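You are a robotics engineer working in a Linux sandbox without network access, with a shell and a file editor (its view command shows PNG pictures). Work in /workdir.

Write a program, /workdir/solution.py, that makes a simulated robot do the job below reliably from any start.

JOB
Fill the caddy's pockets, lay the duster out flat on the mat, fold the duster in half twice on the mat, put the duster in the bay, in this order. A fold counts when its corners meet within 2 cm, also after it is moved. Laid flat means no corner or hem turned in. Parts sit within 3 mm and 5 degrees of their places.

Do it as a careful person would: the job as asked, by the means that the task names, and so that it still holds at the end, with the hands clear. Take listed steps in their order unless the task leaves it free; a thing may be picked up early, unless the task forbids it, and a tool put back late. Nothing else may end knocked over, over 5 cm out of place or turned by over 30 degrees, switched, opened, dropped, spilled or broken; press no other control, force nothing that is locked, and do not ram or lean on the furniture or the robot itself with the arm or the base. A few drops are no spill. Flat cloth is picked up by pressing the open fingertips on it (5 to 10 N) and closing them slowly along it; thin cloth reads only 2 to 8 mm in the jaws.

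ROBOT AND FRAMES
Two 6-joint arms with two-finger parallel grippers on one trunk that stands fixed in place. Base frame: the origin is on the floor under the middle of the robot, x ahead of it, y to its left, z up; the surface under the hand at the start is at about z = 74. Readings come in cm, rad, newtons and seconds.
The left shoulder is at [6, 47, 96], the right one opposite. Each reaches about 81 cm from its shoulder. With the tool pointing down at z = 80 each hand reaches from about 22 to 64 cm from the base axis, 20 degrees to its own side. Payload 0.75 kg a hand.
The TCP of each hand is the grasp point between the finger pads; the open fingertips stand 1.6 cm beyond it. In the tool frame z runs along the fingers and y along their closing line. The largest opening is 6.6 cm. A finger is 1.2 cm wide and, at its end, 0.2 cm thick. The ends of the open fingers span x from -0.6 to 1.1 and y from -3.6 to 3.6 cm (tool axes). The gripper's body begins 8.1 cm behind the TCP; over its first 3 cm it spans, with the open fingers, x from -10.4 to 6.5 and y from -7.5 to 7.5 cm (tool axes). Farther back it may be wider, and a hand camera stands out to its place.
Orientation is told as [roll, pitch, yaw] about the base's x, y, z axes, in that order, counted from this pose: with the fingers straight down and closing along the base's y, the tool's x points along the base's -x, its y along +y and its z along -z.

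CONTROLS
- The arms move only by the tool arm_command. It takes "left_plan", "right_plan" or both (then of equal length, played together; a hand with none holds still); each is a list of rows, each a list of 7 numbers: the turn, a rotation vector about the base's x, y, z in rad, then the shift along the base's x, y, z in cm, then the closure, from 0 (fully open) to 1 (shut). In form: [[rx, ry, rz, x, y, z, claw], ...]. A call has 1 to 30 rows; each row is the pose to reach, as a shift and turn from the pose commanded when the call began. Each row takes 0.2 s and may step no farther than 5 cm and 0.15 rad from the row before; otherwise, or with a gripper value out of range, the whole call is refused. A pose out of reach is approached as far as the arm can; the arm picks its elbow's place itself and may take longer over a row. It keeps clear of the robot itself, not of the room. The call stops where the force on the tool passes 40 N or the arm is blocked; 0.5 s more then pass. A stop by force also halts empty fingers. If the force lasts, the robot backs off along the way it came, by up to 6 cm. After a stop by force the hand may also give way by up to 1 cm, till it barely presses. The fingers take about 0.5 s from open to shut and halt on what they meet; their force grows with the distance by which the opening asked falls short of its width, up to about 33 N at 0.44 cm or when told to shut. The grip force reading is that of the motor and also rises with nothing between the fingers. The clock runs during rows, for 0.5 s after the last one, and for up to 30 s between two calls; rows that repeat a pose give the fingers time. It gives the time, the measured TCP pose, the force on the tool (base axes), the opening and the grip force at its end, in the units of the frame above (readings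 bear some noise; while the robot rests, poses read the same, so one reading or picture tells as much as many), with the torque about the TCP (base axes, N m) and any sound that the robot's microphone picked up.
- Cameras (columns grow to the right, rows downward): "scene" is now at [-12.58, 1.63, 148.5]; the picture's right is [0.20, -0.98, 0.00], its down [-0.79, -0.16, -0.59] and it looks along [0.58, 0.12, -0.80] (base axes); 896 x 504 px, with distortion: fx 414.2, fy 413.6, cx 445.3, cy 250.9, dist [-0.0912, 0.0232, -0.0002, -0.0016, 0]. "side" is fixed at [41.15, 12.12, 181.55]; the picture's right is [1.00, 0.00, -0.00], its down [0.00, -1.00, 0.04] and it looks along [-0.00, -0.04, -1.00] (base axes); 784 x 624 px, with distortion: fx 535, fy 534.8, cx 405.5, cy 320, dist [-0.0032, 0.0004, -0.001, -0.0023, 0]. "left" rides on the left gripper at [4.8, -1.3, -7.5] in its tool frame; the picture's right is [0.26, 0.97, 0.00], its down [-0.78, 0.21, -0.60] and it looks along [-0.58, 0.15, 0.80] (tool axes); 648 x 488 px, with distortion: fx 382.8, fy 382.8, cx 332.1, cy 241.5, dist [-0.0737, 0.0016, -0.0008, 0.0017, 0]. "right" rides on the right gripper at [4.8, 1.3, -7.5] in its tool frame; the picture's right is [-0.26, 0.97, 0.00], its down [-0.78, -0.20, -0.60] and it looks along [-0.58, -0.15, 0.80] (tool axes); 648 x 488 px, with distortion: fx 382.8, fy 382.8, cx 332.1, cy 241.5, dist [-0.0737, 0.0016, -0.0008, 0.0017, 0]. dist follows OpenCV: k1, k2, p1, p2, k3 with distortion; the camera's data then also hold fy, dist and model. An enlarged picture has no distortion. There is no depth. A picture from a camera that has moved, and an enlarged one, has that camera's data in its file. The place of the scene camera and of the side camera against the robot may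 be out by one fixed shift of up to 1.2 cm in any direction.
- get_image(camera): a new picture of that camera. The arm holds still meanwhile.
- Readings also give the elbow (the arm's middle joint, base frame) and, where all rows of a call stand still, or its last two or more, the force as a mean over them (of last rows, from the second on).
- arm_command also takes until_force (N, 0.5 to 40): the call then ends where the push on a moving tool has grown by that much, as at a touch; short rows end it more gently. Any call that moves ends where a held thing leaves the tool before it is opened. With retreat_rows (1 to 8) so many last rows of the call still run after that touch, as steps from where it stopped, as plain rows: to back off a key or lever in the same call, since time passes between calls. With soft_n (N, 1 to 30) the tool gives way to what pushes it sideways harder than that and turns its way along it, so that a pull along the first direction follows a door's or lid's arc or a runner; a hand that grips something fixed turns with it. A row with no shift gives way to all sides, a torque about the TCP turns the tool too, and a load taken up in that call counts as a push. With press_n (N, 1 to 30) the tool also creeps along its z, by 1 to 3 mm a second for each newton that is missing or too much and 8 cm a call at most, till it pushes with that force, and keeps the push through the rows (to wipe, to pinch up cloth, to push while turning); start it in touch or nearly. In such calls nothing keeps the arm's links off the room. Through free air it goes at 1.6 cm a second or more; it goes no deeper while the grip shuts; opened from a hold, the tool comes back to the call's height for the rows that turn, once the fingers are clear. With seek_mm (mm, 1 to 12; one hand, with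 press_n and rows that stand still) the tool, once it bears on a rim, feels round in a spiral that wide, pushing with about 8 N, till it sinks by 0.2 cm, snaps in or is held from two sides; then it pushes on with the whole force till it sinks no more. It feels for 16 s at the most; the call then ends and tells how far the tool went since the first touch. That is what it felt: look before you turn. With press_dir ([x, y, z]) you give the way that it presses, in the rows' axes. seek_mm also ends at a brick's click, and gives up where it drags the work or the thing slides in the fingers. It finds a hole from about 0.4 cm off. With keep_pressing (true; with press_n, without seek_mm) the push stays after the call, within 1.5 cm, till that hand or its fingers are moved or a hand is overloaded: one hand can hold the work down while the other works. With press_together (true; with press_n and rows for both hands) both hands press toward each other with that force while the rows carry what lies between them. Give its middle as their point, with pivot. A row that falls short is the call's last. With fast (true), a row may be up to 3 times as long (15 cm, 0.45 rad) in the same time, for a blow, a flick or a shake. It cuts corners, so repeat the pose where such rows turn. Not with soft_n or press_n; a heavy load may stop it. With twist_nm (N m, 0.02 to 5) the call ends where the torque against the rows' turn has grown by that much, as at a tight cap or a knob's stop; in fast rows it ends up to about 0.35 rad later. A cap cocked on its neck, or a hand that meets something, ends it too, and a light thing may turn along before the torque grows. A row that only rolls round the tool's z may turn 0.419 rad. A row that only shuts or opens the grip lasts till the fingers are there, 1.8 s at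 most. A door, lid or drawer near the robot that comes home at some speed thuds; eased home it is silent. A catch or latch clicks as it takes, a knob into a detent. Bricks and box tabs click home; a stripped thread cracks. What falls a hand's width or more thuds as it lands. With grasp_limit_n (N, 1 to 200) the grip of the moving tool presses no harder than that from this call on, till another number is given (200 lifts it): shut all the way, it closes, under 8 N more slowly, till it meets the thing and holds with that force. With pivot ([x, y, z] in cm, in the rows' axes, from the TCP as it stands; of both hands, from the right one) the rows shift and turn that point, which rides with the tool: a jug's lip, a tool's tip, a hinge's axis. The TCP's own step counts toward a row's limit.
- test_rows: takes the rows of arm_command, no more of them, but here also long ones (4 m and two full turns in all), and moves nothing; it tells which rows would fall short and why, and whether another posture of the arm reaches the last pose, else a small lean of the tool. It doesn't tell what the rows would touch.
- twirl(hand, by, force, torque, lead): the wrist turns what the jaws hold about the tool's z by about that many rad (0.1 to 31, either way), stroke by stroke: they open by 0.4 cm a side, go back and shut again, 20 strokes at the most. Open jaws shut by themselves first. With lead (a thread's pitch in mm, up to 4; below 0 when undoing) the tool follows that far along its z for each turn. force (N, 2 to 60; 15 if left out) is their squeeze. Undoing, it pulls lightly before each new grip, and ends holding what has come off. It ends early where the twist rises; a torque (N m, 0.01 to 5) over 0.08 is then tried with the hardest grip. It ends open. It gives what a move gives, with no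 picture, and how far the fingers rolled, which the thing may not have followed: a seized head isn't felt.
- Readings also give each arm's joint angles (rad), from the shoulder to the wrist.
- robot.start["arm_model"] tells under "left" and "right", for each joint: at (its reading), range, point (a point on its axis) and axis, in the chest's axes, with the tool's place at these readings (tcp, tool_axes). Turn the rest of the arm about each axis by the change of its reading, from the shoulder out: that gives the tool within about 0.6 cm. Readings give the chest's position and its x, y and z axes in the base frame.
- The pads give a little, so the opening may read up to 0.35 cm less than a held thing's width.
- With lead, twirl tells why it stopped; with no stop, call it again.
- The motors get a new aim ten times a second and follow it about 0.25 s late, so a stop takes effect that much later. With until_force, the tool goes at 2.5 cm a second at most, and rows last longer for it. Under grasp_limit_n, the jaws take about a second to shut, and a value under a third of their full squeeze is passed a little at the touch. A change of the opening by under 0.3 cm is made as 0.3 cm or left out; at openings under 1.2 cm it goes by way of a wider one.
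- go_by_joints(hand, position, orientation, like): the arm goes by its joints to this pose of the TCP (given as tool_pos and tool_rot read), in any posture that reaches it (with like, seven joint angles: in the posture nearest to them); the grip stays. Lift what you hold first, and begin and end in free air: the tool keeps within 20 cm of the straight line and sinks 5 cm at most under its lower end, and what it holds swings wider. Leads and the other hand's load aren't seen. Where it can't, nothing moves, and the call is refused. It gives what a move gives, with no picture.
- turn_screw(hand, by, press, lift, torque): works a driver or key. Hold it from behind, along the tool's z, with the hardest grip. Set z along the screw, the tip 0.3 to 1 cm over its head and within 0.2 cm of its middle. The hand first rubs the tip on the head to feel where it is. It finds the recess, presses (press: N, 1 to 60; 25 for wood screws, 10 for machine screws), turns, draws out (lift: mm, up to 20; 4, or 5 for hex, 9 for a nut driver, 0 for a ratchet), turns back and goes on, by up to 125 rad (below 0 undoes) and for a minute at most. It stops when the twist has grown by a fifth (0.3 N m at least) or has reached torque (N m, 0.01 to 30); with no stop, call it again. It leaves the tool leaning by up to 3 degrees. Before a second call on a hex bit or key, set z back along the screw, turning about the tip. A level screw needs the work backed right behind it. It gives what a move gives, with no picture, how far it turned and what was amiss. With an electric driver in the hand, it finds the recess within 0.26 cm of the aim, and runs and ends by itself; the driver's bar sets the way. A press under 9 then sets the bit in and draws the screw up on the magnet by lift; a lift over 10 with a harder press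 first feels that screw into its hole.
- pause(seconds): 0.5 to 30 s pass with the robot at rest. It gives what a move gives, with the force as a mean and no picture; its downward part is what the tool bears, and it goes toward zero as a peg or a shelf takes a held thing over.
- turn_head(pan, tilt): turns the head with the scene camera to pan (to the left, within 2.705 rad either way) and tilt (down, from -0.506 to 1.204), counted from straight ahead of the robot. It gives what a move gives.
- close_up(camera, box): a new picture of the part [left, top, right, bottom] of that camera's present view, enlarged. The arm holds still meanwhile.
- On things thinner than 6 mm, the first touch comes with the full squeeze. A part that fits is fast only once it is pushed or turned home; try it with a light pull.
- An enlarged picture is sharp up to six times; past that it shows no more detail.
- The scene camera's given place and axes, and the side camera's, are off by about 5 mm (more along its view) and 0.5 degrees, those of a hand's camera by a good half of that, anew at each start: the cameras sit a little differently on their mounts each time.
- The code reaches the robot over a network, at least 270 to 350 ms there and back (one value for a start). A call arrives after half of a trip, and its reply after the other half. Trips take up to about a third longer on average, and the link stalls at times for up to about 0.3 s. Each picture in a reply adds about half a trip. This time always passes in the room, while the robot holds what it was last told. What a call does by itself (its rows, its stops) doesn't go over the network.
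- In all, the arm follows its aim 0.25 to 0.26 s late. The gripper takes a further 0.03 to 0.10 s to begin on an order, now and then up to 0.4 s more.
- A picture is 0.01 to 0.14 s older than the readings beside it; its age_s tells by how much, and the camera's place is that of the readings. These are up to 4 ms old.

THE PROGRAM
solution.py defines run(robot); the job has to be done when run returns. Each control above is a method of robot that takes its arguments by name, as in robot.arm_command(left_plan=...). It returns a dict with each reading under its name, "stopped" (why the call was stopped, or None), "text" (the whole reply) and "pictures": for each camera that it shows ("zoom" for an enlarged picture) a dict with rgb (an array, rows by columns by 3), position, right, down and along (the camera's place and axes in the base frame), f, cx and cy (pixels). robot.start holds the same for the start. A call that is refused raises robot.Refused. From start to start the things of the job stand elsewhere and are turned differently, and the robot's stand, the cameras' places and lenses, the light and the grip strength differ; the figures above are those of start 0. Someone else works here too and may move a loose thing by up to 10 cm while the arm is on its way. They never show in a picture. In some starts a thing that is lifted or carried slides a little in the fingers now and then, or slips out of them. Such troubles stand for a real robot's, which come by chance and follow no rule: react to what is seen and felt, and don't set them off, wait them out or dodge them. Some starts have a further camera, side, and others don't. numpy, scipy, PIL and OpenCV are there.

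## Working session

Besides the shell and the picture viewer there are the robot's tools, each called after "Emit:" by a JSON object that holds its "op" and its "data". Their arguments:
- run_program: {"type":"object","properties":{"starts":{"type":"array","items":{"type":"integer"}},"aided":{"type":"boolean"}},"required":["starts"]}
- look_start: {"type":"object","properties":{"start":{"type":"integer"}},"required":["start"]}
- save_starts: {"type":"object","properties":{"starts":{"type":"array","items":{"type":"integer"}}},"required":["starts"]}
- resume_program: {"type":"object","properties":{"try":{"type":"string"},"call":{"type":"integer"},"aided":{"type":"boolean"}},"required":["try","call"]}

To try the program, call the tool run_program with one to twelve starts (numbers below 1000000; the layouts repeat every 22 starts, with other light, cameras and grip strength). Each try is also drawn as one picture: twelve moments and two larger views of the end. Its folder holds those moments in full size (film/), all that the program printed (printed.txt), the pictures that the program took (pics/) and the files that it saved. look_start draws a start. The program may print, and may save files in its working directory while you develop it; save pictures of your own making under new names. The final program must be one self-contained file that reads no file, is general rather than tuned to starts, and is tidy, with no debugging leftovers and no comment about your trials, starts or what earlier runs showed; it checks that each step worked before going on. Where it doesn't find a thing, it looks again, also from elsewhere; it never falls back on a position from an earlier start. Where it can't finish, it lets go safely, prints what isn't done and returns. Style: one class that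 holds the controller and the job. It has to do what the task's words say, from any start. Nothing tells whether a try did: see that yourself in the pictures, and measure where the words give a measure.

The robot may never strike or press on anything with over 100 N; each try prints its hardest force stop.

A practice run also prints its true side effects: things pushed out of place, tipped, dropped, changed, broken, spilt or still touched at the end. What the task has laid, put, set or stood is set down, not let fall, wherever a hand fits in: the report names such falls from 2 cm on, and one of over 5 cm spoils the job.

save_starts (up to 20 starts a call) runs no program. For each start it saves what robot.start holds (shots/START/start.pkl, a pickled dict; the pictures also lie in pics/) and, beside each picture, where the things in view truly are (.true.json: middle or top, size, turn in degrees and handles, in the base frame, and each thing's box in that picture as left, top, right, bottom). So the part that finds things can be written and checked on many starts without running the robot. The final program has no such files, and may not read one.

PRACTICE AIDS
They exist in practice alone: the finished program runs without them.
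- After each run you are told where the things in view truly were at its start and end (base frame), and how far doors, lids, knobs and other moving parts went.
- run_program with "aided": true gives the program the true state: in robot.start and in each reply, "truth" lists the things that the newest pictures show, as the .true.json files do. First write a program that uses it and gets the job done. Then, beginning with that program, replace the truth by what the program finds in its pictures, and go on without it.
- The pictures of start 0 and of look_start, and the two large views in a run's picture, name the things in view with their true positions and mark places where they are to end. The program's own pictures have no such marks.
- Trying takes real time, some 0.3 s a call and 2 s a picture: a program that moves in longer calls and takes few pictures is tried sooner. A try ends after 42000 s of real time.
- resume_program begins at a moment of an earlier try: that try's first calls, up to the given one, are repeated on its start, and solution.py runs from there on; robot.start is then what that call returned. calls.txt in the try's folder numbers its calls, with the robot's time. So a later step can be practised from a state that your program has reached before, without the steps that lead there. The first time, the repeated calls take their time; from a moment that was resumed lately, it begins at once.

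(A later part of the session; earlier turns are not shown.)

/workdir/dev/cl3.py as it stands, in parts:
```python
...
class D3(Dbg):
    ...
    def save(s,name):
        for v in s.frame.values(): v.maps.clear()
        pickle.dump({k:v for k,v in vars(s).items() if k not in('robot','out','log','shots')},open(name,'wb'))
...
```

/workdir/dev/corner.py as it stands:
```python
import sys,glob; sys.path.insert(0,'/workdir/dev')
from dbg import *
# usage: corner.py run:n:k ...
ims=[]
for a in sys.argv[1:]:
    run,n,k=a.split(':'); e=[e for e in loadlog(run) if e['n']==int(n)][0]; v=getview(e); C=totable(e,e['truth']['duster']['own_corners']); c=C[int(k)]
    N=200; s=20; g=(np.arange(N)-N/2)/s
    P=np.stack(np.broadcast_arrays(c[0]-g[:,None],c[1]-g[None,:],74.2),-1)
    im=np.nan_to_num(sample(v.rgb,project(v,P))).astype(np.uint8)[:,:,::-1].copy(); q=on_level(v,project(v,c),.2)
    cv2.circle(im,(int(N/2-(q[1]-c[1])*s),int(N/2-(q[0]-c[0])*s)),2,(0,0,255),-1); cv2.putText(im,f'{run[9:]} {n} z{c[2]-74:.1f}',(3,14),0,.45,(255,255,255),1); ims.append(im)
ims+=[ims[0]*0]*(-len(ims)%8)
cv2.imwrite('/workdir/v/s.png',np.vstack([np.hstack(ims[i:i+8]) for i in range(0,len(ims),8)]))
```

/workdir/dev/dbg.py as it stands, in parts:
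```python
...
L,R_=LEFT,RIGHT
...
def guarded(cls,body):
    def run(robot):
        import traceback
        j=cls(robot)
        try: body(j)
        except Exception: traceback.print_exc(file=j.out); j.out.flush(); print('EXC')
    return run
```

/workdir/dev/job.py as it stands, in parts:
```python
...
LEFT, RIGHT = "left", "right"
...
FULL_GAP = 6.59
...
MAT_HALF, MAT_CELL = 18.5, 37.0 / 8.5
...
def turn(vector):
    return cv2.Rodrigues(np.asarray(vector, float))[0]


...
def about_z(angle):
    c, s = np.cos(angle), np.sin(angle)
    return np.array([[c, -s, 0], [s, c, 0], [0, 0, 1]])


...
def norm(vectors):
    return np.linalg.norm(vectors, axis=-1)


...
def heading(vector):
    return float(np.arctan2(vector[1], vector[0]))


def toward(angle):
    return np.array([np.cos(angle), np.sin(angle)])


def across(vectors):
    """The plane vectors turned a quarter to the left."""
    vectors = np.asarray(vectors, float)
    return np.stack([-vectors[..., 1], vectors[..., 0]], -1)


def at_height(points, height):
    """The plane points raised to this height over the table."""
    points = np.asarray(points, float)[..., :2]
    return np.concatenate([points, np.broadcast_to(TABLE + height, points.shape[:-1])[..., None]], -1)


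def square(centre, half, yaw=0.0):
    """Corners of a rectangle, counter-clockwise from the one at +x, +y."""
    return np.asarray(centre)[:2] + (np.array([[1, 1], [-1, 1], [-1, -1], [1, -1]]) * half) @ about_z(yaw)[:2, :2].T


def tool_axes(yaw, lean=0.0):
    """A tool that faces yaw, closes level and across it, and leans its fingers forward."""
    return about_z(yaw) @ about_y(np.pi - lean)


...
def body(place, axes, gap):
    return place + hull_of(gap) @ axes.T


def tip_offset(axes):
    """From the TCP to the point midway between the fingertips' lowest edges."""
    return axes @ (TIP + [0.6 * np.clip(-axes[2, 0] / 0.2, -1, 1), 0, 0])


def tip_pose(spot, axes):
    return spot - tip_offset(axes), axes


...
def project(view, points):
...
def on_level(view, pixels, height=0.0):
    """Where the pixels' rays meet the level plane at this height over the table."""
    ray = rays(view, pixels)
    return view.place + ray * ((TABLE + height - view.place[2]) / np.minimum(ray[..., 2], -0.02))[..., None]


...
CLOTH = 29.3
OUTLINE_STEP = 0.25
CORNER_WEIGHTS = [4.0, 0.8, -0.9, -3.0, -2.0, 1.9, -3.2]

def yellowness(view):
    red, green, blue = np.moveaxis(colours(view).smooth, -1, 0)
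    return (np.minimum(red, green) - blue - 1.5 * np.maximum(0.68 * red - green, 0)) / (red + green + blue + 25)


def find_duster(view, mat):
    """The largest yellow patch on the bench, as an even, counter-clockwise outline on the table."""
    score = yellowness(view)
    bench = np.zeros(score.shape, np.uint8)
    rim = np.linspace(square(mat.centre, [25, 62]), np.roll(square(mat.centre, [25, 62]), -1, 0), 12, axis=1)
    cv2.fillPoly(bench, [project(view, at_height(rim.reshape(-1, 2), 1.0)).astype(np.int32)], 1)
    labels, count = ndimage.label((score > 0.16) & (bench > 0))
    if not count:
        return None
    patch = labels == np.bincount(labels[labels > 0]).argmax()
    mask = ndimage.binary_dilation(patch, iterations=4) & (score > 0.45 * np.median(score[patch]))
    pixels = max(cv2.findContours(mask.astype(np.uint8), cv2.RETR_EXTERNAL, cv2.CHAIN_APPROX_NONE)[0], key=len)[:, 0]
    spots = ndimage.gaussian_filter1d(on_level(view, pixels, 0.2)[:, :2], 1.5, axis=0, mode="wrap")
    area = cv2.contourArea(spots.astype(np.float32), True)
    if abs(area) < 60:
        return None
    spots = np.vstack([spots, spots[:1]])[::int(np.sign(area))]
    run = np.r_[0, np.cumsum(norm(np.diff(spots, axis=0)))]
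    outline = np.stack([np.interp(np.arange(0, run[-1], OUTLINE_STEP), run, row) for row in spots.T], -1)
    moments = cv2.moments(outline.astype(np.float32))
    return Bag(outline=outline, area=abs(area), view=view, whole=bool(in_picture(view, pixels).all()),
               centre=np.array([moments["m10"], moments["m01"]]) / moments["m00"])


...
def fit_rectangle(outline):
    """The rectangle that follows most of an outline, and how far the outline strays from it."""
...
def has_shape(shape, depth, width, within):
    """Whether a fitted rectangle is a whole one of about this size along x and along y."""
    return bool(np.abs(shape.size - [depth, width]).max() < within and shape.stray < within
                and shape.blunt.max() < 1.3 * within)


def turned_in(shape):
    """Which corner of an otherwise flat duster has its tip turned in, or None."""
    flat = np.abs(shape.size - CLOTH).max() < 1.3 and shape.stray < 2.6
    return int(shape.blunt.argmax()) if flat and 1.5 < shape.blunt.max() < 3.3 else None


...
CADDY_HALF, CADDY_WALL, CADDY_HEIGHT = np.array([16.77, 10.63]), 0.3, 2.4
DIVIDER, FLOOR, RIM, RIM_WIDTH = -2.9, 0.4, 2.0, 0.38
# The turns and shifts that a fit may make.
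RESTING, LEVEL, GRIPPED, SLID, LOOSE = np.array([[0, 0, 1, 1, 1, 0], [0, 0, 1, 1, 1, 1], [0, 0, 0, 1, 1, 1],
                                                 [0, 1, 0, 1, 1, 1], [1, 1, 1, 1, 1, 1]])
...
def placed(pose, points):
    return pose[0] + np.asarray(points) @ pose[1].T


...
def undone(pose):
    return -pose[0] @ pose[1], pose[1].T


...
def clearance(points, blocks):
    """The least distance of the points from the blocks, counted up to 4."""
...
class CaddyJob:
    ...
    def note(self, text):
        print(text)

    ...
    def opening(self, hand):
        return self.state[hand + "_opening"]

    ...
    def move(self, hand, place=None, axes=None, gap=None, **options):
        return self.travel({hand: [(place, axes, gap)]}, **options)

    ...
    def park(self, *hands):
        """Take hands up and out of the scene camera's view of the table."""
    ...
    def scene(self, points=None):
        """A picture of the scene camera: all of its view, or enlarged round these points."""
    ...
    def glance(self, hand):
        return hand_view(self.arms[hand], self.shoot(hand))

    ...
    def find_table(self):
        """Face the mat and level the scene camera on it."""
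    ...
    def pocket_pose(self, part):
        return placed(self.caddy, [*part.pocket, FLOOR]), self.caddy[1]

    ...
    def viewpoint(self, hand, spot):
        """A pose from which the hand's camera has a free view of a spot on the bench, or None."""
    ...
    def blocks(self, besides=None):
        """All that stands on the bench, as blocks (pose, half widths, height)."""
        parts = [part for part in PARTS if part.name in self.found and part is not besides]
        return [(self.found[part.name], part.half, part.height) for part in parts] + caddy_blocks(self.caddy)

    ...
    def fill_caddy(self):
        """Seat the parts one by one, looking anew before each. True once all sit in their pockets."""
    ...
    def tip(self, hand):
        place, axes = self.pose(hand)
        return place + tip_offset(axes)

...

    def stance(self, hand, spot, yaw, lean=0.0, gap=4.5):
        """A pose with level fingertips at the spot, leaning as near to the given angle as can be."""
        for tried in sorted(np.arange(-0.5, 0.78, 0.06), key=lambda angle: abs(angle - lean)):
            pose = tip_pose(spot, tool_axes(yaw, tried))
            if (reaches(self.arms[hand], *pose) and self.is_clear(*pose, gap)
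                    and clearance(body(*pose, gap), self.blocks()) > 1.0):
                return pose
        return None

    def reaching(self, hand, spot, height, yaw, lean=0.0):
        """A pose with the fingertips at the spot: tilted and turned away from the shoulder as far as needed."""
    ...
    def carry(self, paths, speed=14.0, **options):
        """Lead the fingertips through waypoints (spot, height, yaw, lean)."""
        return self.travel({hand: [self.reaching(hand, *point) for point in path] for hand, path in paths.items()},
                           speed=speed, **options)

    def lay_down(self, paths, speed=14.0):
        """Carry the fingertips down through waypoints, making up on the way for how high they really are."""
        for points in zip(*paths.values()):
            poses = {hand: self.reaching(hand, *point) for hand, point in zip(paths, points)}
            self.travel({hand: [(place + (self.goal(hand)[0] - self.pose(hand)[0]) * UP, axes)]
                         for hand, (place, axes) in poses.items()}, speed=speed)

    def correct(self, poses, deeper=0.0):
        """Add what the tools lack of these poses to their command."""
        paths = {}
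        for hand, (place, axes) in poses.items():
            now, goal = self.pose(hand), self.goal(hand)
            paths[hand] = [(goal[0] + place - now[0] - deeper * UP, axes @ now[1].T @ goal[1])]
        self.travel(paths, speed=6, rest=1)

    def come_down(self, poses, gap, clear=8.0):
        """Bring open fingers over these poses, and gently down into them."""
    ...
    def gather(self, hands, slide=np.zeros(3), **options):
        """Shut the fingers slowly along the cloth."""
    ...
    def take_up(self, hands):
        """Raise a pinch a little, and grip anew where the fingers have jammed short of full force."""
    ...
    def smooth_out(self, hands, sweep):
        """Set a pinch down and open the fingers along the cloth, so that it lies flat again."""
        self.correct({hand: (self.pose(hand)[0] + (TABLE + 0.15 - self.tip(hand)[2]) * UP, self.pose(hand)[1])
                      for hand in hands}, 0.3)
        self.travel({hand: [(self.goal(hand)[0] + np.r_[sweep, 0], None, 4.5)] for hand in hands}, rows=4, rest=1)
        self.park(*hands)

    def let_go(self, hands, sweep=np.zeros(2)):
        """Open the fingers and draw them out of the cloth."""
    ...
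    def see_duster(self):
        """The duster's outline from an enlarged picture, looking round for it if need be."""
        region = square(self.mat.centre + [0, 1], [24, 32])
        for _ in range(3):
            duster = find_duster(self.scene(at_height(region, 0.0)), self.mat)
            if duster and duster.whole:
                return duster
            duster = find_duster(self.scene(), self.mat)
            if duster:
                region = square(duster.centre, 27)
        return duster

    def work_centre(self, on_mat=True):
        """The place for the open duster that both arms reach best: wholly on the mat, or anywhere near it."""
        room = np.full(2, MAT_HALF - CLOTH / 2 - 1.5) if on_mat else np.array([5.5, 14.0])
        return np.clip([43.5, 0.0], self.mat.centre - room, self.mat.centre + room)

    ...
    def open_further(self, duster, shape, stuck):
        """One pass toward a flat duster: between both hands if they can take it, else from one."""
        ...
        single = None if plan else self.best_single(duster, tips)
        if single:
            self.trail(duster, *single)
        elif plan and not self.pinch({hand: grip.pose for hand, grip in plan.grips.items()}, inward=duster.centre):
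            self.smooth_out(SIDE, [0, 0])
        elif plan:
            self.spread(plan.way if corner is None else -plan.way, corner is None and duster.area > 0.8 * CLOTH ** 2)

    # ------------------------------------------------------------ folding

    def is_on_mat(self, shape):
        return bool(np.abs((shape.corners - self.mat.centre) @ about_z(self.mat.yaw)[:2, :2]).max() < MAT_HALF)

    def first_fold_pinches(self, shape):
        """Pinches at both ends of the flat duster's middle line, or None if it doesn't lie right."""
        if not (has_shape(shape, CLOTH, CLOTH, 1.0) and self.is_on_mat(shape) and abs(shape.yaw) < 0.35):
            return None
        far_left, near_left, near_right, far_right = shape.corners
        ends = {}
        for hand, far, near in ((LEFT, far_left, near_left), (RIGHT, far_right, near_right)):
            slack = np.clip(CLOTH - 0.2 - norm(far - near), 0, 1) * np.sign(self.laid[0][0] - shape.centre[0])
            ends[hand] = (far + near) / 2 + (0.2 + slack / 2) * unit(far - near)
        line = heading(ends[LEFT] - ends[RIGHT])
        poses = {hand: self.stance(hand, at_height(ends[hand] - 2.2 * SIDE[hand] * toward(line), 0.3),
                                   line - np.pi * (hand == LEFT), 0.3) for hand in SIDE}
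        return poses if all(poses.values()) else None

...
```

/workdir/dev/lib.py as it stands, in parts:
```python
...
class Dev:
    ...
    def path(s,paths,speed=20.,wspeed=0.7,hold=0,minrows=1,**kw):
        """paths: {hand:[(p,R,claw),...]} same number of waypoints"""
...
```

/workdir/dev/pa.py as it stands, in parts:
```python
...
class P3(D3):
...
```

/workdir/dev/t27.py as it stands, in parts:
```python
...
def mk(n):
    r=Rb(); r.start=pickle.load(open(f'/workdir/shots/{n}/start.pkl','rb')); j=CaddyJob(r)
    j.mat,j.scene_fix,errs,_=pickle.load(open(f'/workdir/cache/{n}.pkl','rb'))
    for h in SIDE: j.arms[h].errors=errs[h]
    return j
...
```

View /workdir/runs/019_start13/film.png

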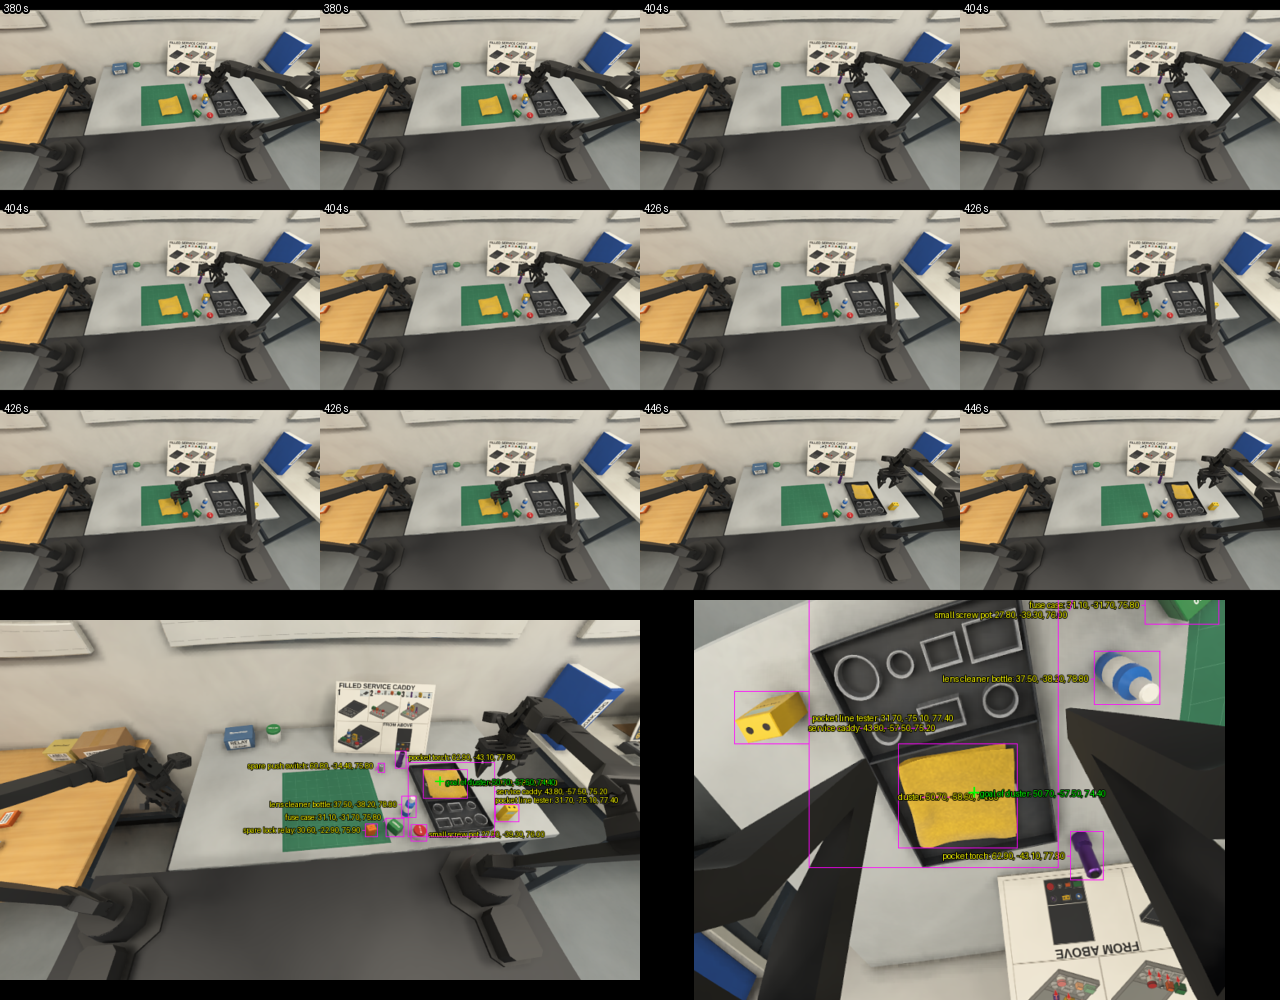

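```bash
cd /workdir; python3 - <<'E'
import re
p='src/b_cloth.py'; s=open(p).read()
s=s.replace('''def find_duster(view, mat):
    """The largest yellow patch on the bench, as an even, counter-clockwise outline on the table."""
    score = yellowness(view)
    bench = np.zeros(score.shape, np.uint8)
    rim = np.linspace(square(mat.centre, [25, 62]), np.roll(square(mat.centre, [25, 62]), -1, 0), 12, axis=1)
    cv2.fillPoly(bench, [project(view, at_height(rim.reshape(-1, 2), 1.0)).astype(np.int32)], 1)
    labels, count = ndimage.label((score > 0.16) & (bench > 0))
''','''def find_duster(view, region, height=0.2):
    """The largest yellow patch within these corners, as an even, counter-clockwise outline at this height."""
    score = yellowness(view)
    inside = np.zeros(score.shape, np.uint8)
    rim = np.linspace(region, np.roll(region, -1, 0), 12, axis=1).reshape(-1, 2)
    cv2.fillPoly(inside, [project(view, at_height(rim, 1.0)).astype(np.int32)], 1)
    labels, count = ndimage.label((score > 0.16) & (inside > 0))
''').replace('on_level(view, pixels, 0.2)[:, :2]','on_level(view, pixels, height)[:, :2]')
open(p,'w').write(s)
p='src/f_duster.py'; s=open(p).read()
s=s.replace('''    def stance(self, hand, spot, yaw, lean=0.0, gap=4.5):
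        """A pose with level fingertips at the spot, leaning as near to the given angle as can be."""
        for tried in sorted(np.arange(-0.5, 0.78, 0.06), key=lambda angle: abs(angle - lean)):
            pose = tip_pose(spot, tool_axes(yaw, tried))
''','''    def stance(self, hand, spot, yaw, lean=0.0, gap=4.5, roll=0.0):
        """A pose with the fingertips at the spot, leaning as near to the given angle as can be."""
        for tried in sorted(np.arange(-0.5, 0.78, 0.06), key=lambda angle: abs(angle - lean)):
            pose = tip_pose(spot, turn(np.r_[roll * toward(yaw), 0]) @ tool_axes(yaw, tried))
''')
s=s.replace('''        region = square(self.mat.centre + [0, 1], [24, 32])
        for _ in range(3):
            duster = find_duster(self.scene(at_height(region, 0.0)), self.mat)
            if duster and duster.whole:
                return duster
            duster = find_duster(self.scene(), self.mat)
''','''        bench, region = square(self.mat.centre, [25, 62]), square(self.work_centre(False), [25, 30])
        for _ in range(3):
            duster = find_duster(self.scene(at_height(region, 0.0)), bench)
            if duster and duster.whole:
                return duster
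            duster = find_duster(self.scene(), bench)
''')
s=s.replace('''    # ------------------------------------------------------------ folding

    def is_on_mat(self, shape):
        return bool(np.abs((shape.corners - self.mat.centre) @ about_z(self.mat.yaw)[:2, :2]).max() < MAT_HALF)
''','''    def lay_flat(self):
        """Open the duster pass by pass till it lies flat on the mat. The pinches for its first fold, or None."""
        largest, stuck = 0.0, 0
        while self.handled["passes"] < MOST_PASSES:
            self.handled["passes"] += 1
            duster = self.see_duster()
            if duster is None:
                return None
            shape = fit_rectangle(duster.outline)
            poses = self.first_fold_pinches(shape)
            if poses:
                return poses
            largest, stuck = (duster.area, 0) if duster.area > largest + 20 else (largest, stuck + 1)
            self.open_further(duster, shape, stuck)
        return None

    # ------------------------------------------------------------ folding

    def is_on_mat(self, shape):
        return bool(np.abs((shape.corners - self.mat.centre) @ about_z(self.mat.yaw)[:2, :2]).max() < MAT_HALF + 0.3)
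''')
s=s.replace('''        slack = np.clip(CLOTH - 0.2 - norm(far - near), 0, 1) * np.sign(self.laid[0][0] - shape.centre[0])''','''        slack = np.clip(CLOTH - 0.2 - norm(far - near), 0, 1) * np.sign(self.laid[0][0] - shape.centre[0])''')
s+='''
    def see_shape(self):
        duster = self.see_duster()
        return duster and fit_rectangle(duster.outline)

    def fold_twice(self):
        """Lay the duster flat and fold it, beginning anew where a fold goes wrong. The packet's shape, or None."""
        for poses in iter(self.lay_flat, None):
            self.fold_lengthwise(poses)
            shape = self.see_shape()
            for _ in range(3):
                if not (shape and is_strip(shape) and self.is_on_mat(shape)):
                    break
                self.fold_across(shape)
                shape = self.see_shape()
                if shape and is_packet(shape) and self.is_on_mat(shape):
                    return shape
        return None

    # ------------------------------------------------------------ stowing

    def bay_centre(self):
        return placed(self.caddy, [BAY_MIDDLE, 0, 0])[:2]

    def scoop(self, shape):
        """Grip all layers of the packet at its last crease: one finger slides under it as the two close."""
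        inward = across(toward(shape.yaw))
        spot = shape.centre - (shape.size[1] / 2 - 1.45) * inward - 0.4 * toward(shape.yaw)
        pose = self.stance(RIGHT, at_height(spot, 0.25), shape.yaw, roll=0.11)
        if pose is None:
            return False
        self.come_down({RIGHT: pose}, 4.5)
        self.correct({RIGHT: pose}, 0.5)
        self.gather([RIGHT], np.r_[2.25 * inward, 0])
        self.take_up([RIGHT])
        if self.opening(RIGHT) < 0.34:
            self.smooth_out([RIGHT], [0, 0])
            return False
        return True

    def lay_in_bay(self, shape):
        """Lead the packet low over the bench, so that its layers keep together, and into the bay."""
        bay, yaw, start = self.bay_centre(), heading(self.caddy[1][:, 0]), self.tip(RIGHT)[:2]
        left = across(toward(yaw))
        self.carry({RIGHT: [(start + [0.2 * (bay[0] - start[0]), -3], 4.0, shape.yaw),
                            ([bay[0], max(start[1] - 12, bay[1] + 20)], 6.0, yaw),
                            (bay + 16 * left, 7.0, yaw), (bay + 5 * left, 7.0, yaw)]}, speed=10)
        self.lay_down({RIGHT: [(bay - 2 * left, 5.0, yaw), (bay - 5.5 * left, 2.0, yaw)]}, 8)
        self.let_go([RIGHT], -left)

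    def is_stowed(self):
        """Whether the hand's camera shows the folded duster lying within the bay."""
        bay, yaw = self.bay_centre(), heading(self.caddy[1][:, 0])
        self.move(RIGHT, *self.viewpoint(RIGHT, bay), FULL_GAP, speed=22, rest=3)
        duster = find_duster(self.glance(RIGHT), square(bay + toward(yaw), BAY_HALF + 2, yaw), FLOOR + 0.8)
        self.park(RIGHT)
        if duster is None:
            return False
        shape = fit_rectangle(duster.outline)
        over = (np.abs((duster.outline - bay) @ about_z(yaw)[:2, :2]) - BAY_HALF).max()
        self.note(f"BAY {shape.centre - bay} {shape.size} {shape.blunt} {shape.stray:.2f} over {over:.2f}")
        return over < 0.5 and has_shape(shape, CLOTH / 2, CLOTH / 2, 2.0)

    def stow(self, shape):
        """Put the packet in the bay, taking it up again while it stays folded. True once it lies there."""
        for _ in range(4):
            if self.locate_caddy() and self.scoop(shape):
                self.lay_in_bay(shape)
                if self.is_stowed():
                    return True
            shape = self.see_shape()
            if not (shape and is_packet(shape)):
                break
        return False

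    # ------------------------------------------------------------ the whole job

    def prepare(self):
        """Level the scene camera and calibrate both arms on the mat."""
        self.park(LEFT, RIGHT)
        if not self.find_table():
            return False
        for hand in (RIGHT, LEFT):
            calibrated = self.calibrate(hand)
            self.park(hand)
            if not calibrated:
                return False
        return True

    def work(self):
        """Do the steps in their order, and tell what is left undone."""
        if not self.prepare():
            return ["all of the job: the mat wasn't seen well enough"]
        undone_steps = [] if self.fill_caddy() else ["filling the caddy's pockets"]
        if self.caddy is None:
            return ["all of the job: the caddy wasn't found"]
        for packet in iter(self.fold_twice, None):
            if self.stow(packet):
                return undone_steps
        return undone_steps + ["laying the duster flat, folding it and putting it in the bay"]
'''
open(p,'w').write(s)
p='src/b_cloth.py'; s=open(p).read()
s=s.replace("OUTLINE_STEP = 0.25\n","MOST_PASSES = 14\nOUTLINE_STEP = 0.25\n")
s=s.replace('''def turned_in(shape):''','''def is_strip(shape):
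    return has_shape(shape, CLOTH / 2, CLOTH, 1.5)


def is_packet(shape):
    return has_shape(shape, CLOTH / 2 + 0.5, CLOTH / 2, 2.0)


def turned_in(shape):''')
open(p,'w').write(s)
p='src/c_parts.py'; s=open(p).read()
s=s.replace("DIVIDER, FLOOR, RIM, RIM_WIDTH = -2.9, 0.4, 2.0, 0.38\n","DIVIDER, FLOOR, RIM, RIM_WIDTH = -2.9, 0.4, 2.0, 0.38\nBAY_MIDDLE, BAY_HALF = 6.8, np.array([9.4, 10.2])\n")
open(p,'w').write(s)
E
sed -i 's/find_duster(v,e\[.mat.\])/find_duster(v,square(e["mat"].centre,[25,62]))/' dev/states.py dev/corner.py
cat > dev/full.py <<'E'
from pa import *
class F3(P3):
    def see_duster(s):
        s.tag='x'; d=super().see_duster(); s.tag='x'; return d
    def mark(s,t):
        s.note(t); s.save(f's{s.n}.pkl')
    def fold_lengthwise(s,p): s.note('FOLD1'); super().fold_lengthwise(p)
    def fold_across(s,p): s.note('FOLD2'); super().fold_across(p)
    def trail(s,d,h,g): s.note('TRAIL',h); super().trail(d,h,g)
    def spread(s,*a): s.note('SPREAD',*a); super().spread(*a)
    def turn_out(s,*a): s.note('TURNOUT',a[2]); return super().turn_out(*a)
    def scoop(s,p): s.note('SCOOP'); return super().scoop(p)
    def straddle(s,h,*a):
        s.glance(h); super().straddle(h,*a); s.glance(h)
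    def is_stowed(s):
        ok=super().is_stowed(); t=s.truth.get('duster')
        if t: C=np.array(t['own_corners']); s.note('STOWED',ok,'%.1f'%norm(C[:,None]-C[None]).max(),t['own_corners'],t['top_z'])
        return ok
    def calibrate(s,h):
        s.tag='cal'; ok=super().calibrate(h); s.note(h,ok,len(s.shots[h])); return ok
    def locate_caddy(s):
        return super().locate_caddy()
def whole(j):
    j.plan={}; j.note('DONE',j.work())
E
cat > solution.py <<'E'
import sys; sys.path.insert(0,'/workdir/dev')
from full import *
run=guarded(F3,whole)
E
python3 dev/build.py; cat dev/t27.py; python3 -m pyflakes dev/job.py 2>&1 | head
```

```text
import sys; sys.path.insert(0,'/workdir/dev')
from dbg import *
class Rb: pass
def mk(n):
    r=Rb(); r.start=pickle.load(open(f'/workdir/shots/{n}/start.pkl','rb')); j=CaddyJob(r)
    j.mat,j.scene_fix,errs,_=pickle.load(open(f'/workdir/cache/{n}.pkl','rb'))
    for h in SIDE: j.arms[h].errors=errs[h]
    return j
if __name__=='__main__':
  for n in (0,1,3,7,14,9,11):
    j=mk(n); c=j.work_centre(); print(n,j.mat.centre,c)
    for h in SIDE:
        o=[]
        for k,q in enumerate(square(c,12.)):
            s=''
            for yaw in np.arange(-4,5)*np.pi/4:
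                p=j.stance(h,at_height(q,.3),yaw,.3); s+=str(min(9,int(abs(np.arcsin(-p[1][2,0]))*10))) if p else '.'
            o.append(['FL','NL','NR','FR'][k]+' '+s)
        print('   ',h,o)
    for x,z in((-22,30),(-19,28),(19,28),(22,30),(10,1),(-10,1)):
        o=[]
        for h,p in j.hold_apart(c+[x,0],26,z).items():
            P=j.reaching(h,*p); o.append('%s short %.1f tilt %.0f'%(h[0],norm(P[0]+tip_offset(P[1])-at_height(p[0],z)),np.degrees(np.arccos(-P[1][2,2]))))
        print('     ',x,z,o)
python3.13: No module named pyflakes
```

```bash
cd /workdir; cat > dev/t28.py <<'E'
from t27 import *
for n in (0,1,7,14,9,11):
    j=mk(n); j.caddy=(at_height(j.mat.centre+[-.8,-46.5],0.),np.eye(3)); j.found={p.name:j.pocket_pose(p) for p in PARTS}
    bay=j.bay_centre(); wc=j.work_centre(); x=np.clip(42,*(j.mat.centre[0]+np.array([-8,8])))
    o=[]
    for dy in (-1,2):
      for yaw in (-.2,0,.2):
        p=j.stance(R_,at_height([x,wc[1]-12+dy],.25),yaw,roll=.11); o.append(p and round(float(np.arcsin(-p[1][2,0])),2))
    print(n,j.mat.centre,'scoop',o,'view',j.viewpoint(R_,bay) is not None)
    for sp,z in((bay+[0,20],6.),(bay+[0,5],7.),(bay+[0,-5.5],2.)):
        P=j.reaching(R_,sp,z,0.); print('    short %.1f tilt %.0f clear %.1f'%(norm(P[0]+tip_offset(P[1])-at_height(sp,z)),np.degrees(np.arccos(-P[1][2,2])),clearance(body(*P,3.2),j.blocks())),end='')
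    h=L if wc[1]>5 else R_
    print('\n   fold2',h,[ (p:=j.stance(h,at_height(q,.3),0.,gap=6.5)) and round(float(np.arcsin(-p[1][2,0])),2) for q in ([x-5.6,wc[1]],[x,wc[1]])], ['%.0f'%np.degrees(np.arccos(-j.reaching(h,[x,wc[1]+d],z,0.)[1][2,2])) for d,z in((3,15.5),(-12,1.2))])
E
cd dev; python3 t28.py
```

```text
0 [50.9  18.12] scoop [0.1, 0.1, 0.1, None, 0.34, 0.28] view True
    short 0.0 tilt 14 clear 4.0    short 0.0 tilt 0 clear 4.0    short 0.0 tilt 0 clear 1.6
   fold2 left [-0.02, -0.02] ['0', '0']
1 [49.1 13.6] scoop [-0.02, -0.02, -0.02, 0.1, 0.1, 0.1] view True
    short 0.0 tilt 9 clear 4.0    short 0.0 tilt 0 clear 4.0    short 0.0 tilt 0 clear 1.6
   fold2 left [-0.02, -0.02] ['0', '2']
7 [50.77  7.99] scoop [-0.02, -0.02, -0.02, -0.02, -0.02, -0.02] view True
    short 0.0 tilt 0 clear 4.0    short 0.0 tilt 0 clear 4.0    short 0.0 tilt 0 clear 1.6
   fold2 left [-0.02, -0.02] ['0', '14']
14 [41.34  3.73] scoop [-0.02, -0.02, -0.02, -0.02, -0.02, -0.02] view True
    short 0.0 tilt 0 clear 4.0    short 0.0 tilt 0 clear 4.0    short 0.0 tilt 0 clear 1.6
   fold2 right [-0.02, 0.1] ['14', '0']
9 [39.68 -6.  ] scoop [-0.02, -0.02, -0.02, -0.02, -0.02, -0.02] view True
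    short 0.0 tilt 0 clear 4.0    short 0.0 tilt 0 clear 4.0    short 0.0 tilt 0 clear 1.6
   fold2 right [-0.02, -0.02] ['7', '0']
11 [ 45.48 -10.9 ] scoop [-0.02, -0.02, -0.02, -0.02, -0.02, -0.02] view True
    short 0.0 tilt 0 clear 4.0    short 0.0 tilt 0 clear 4.0    short 0.0 tilt 0 clear 1.6
   fold2 right [-0.02, -0.02] ['0', '0']
```

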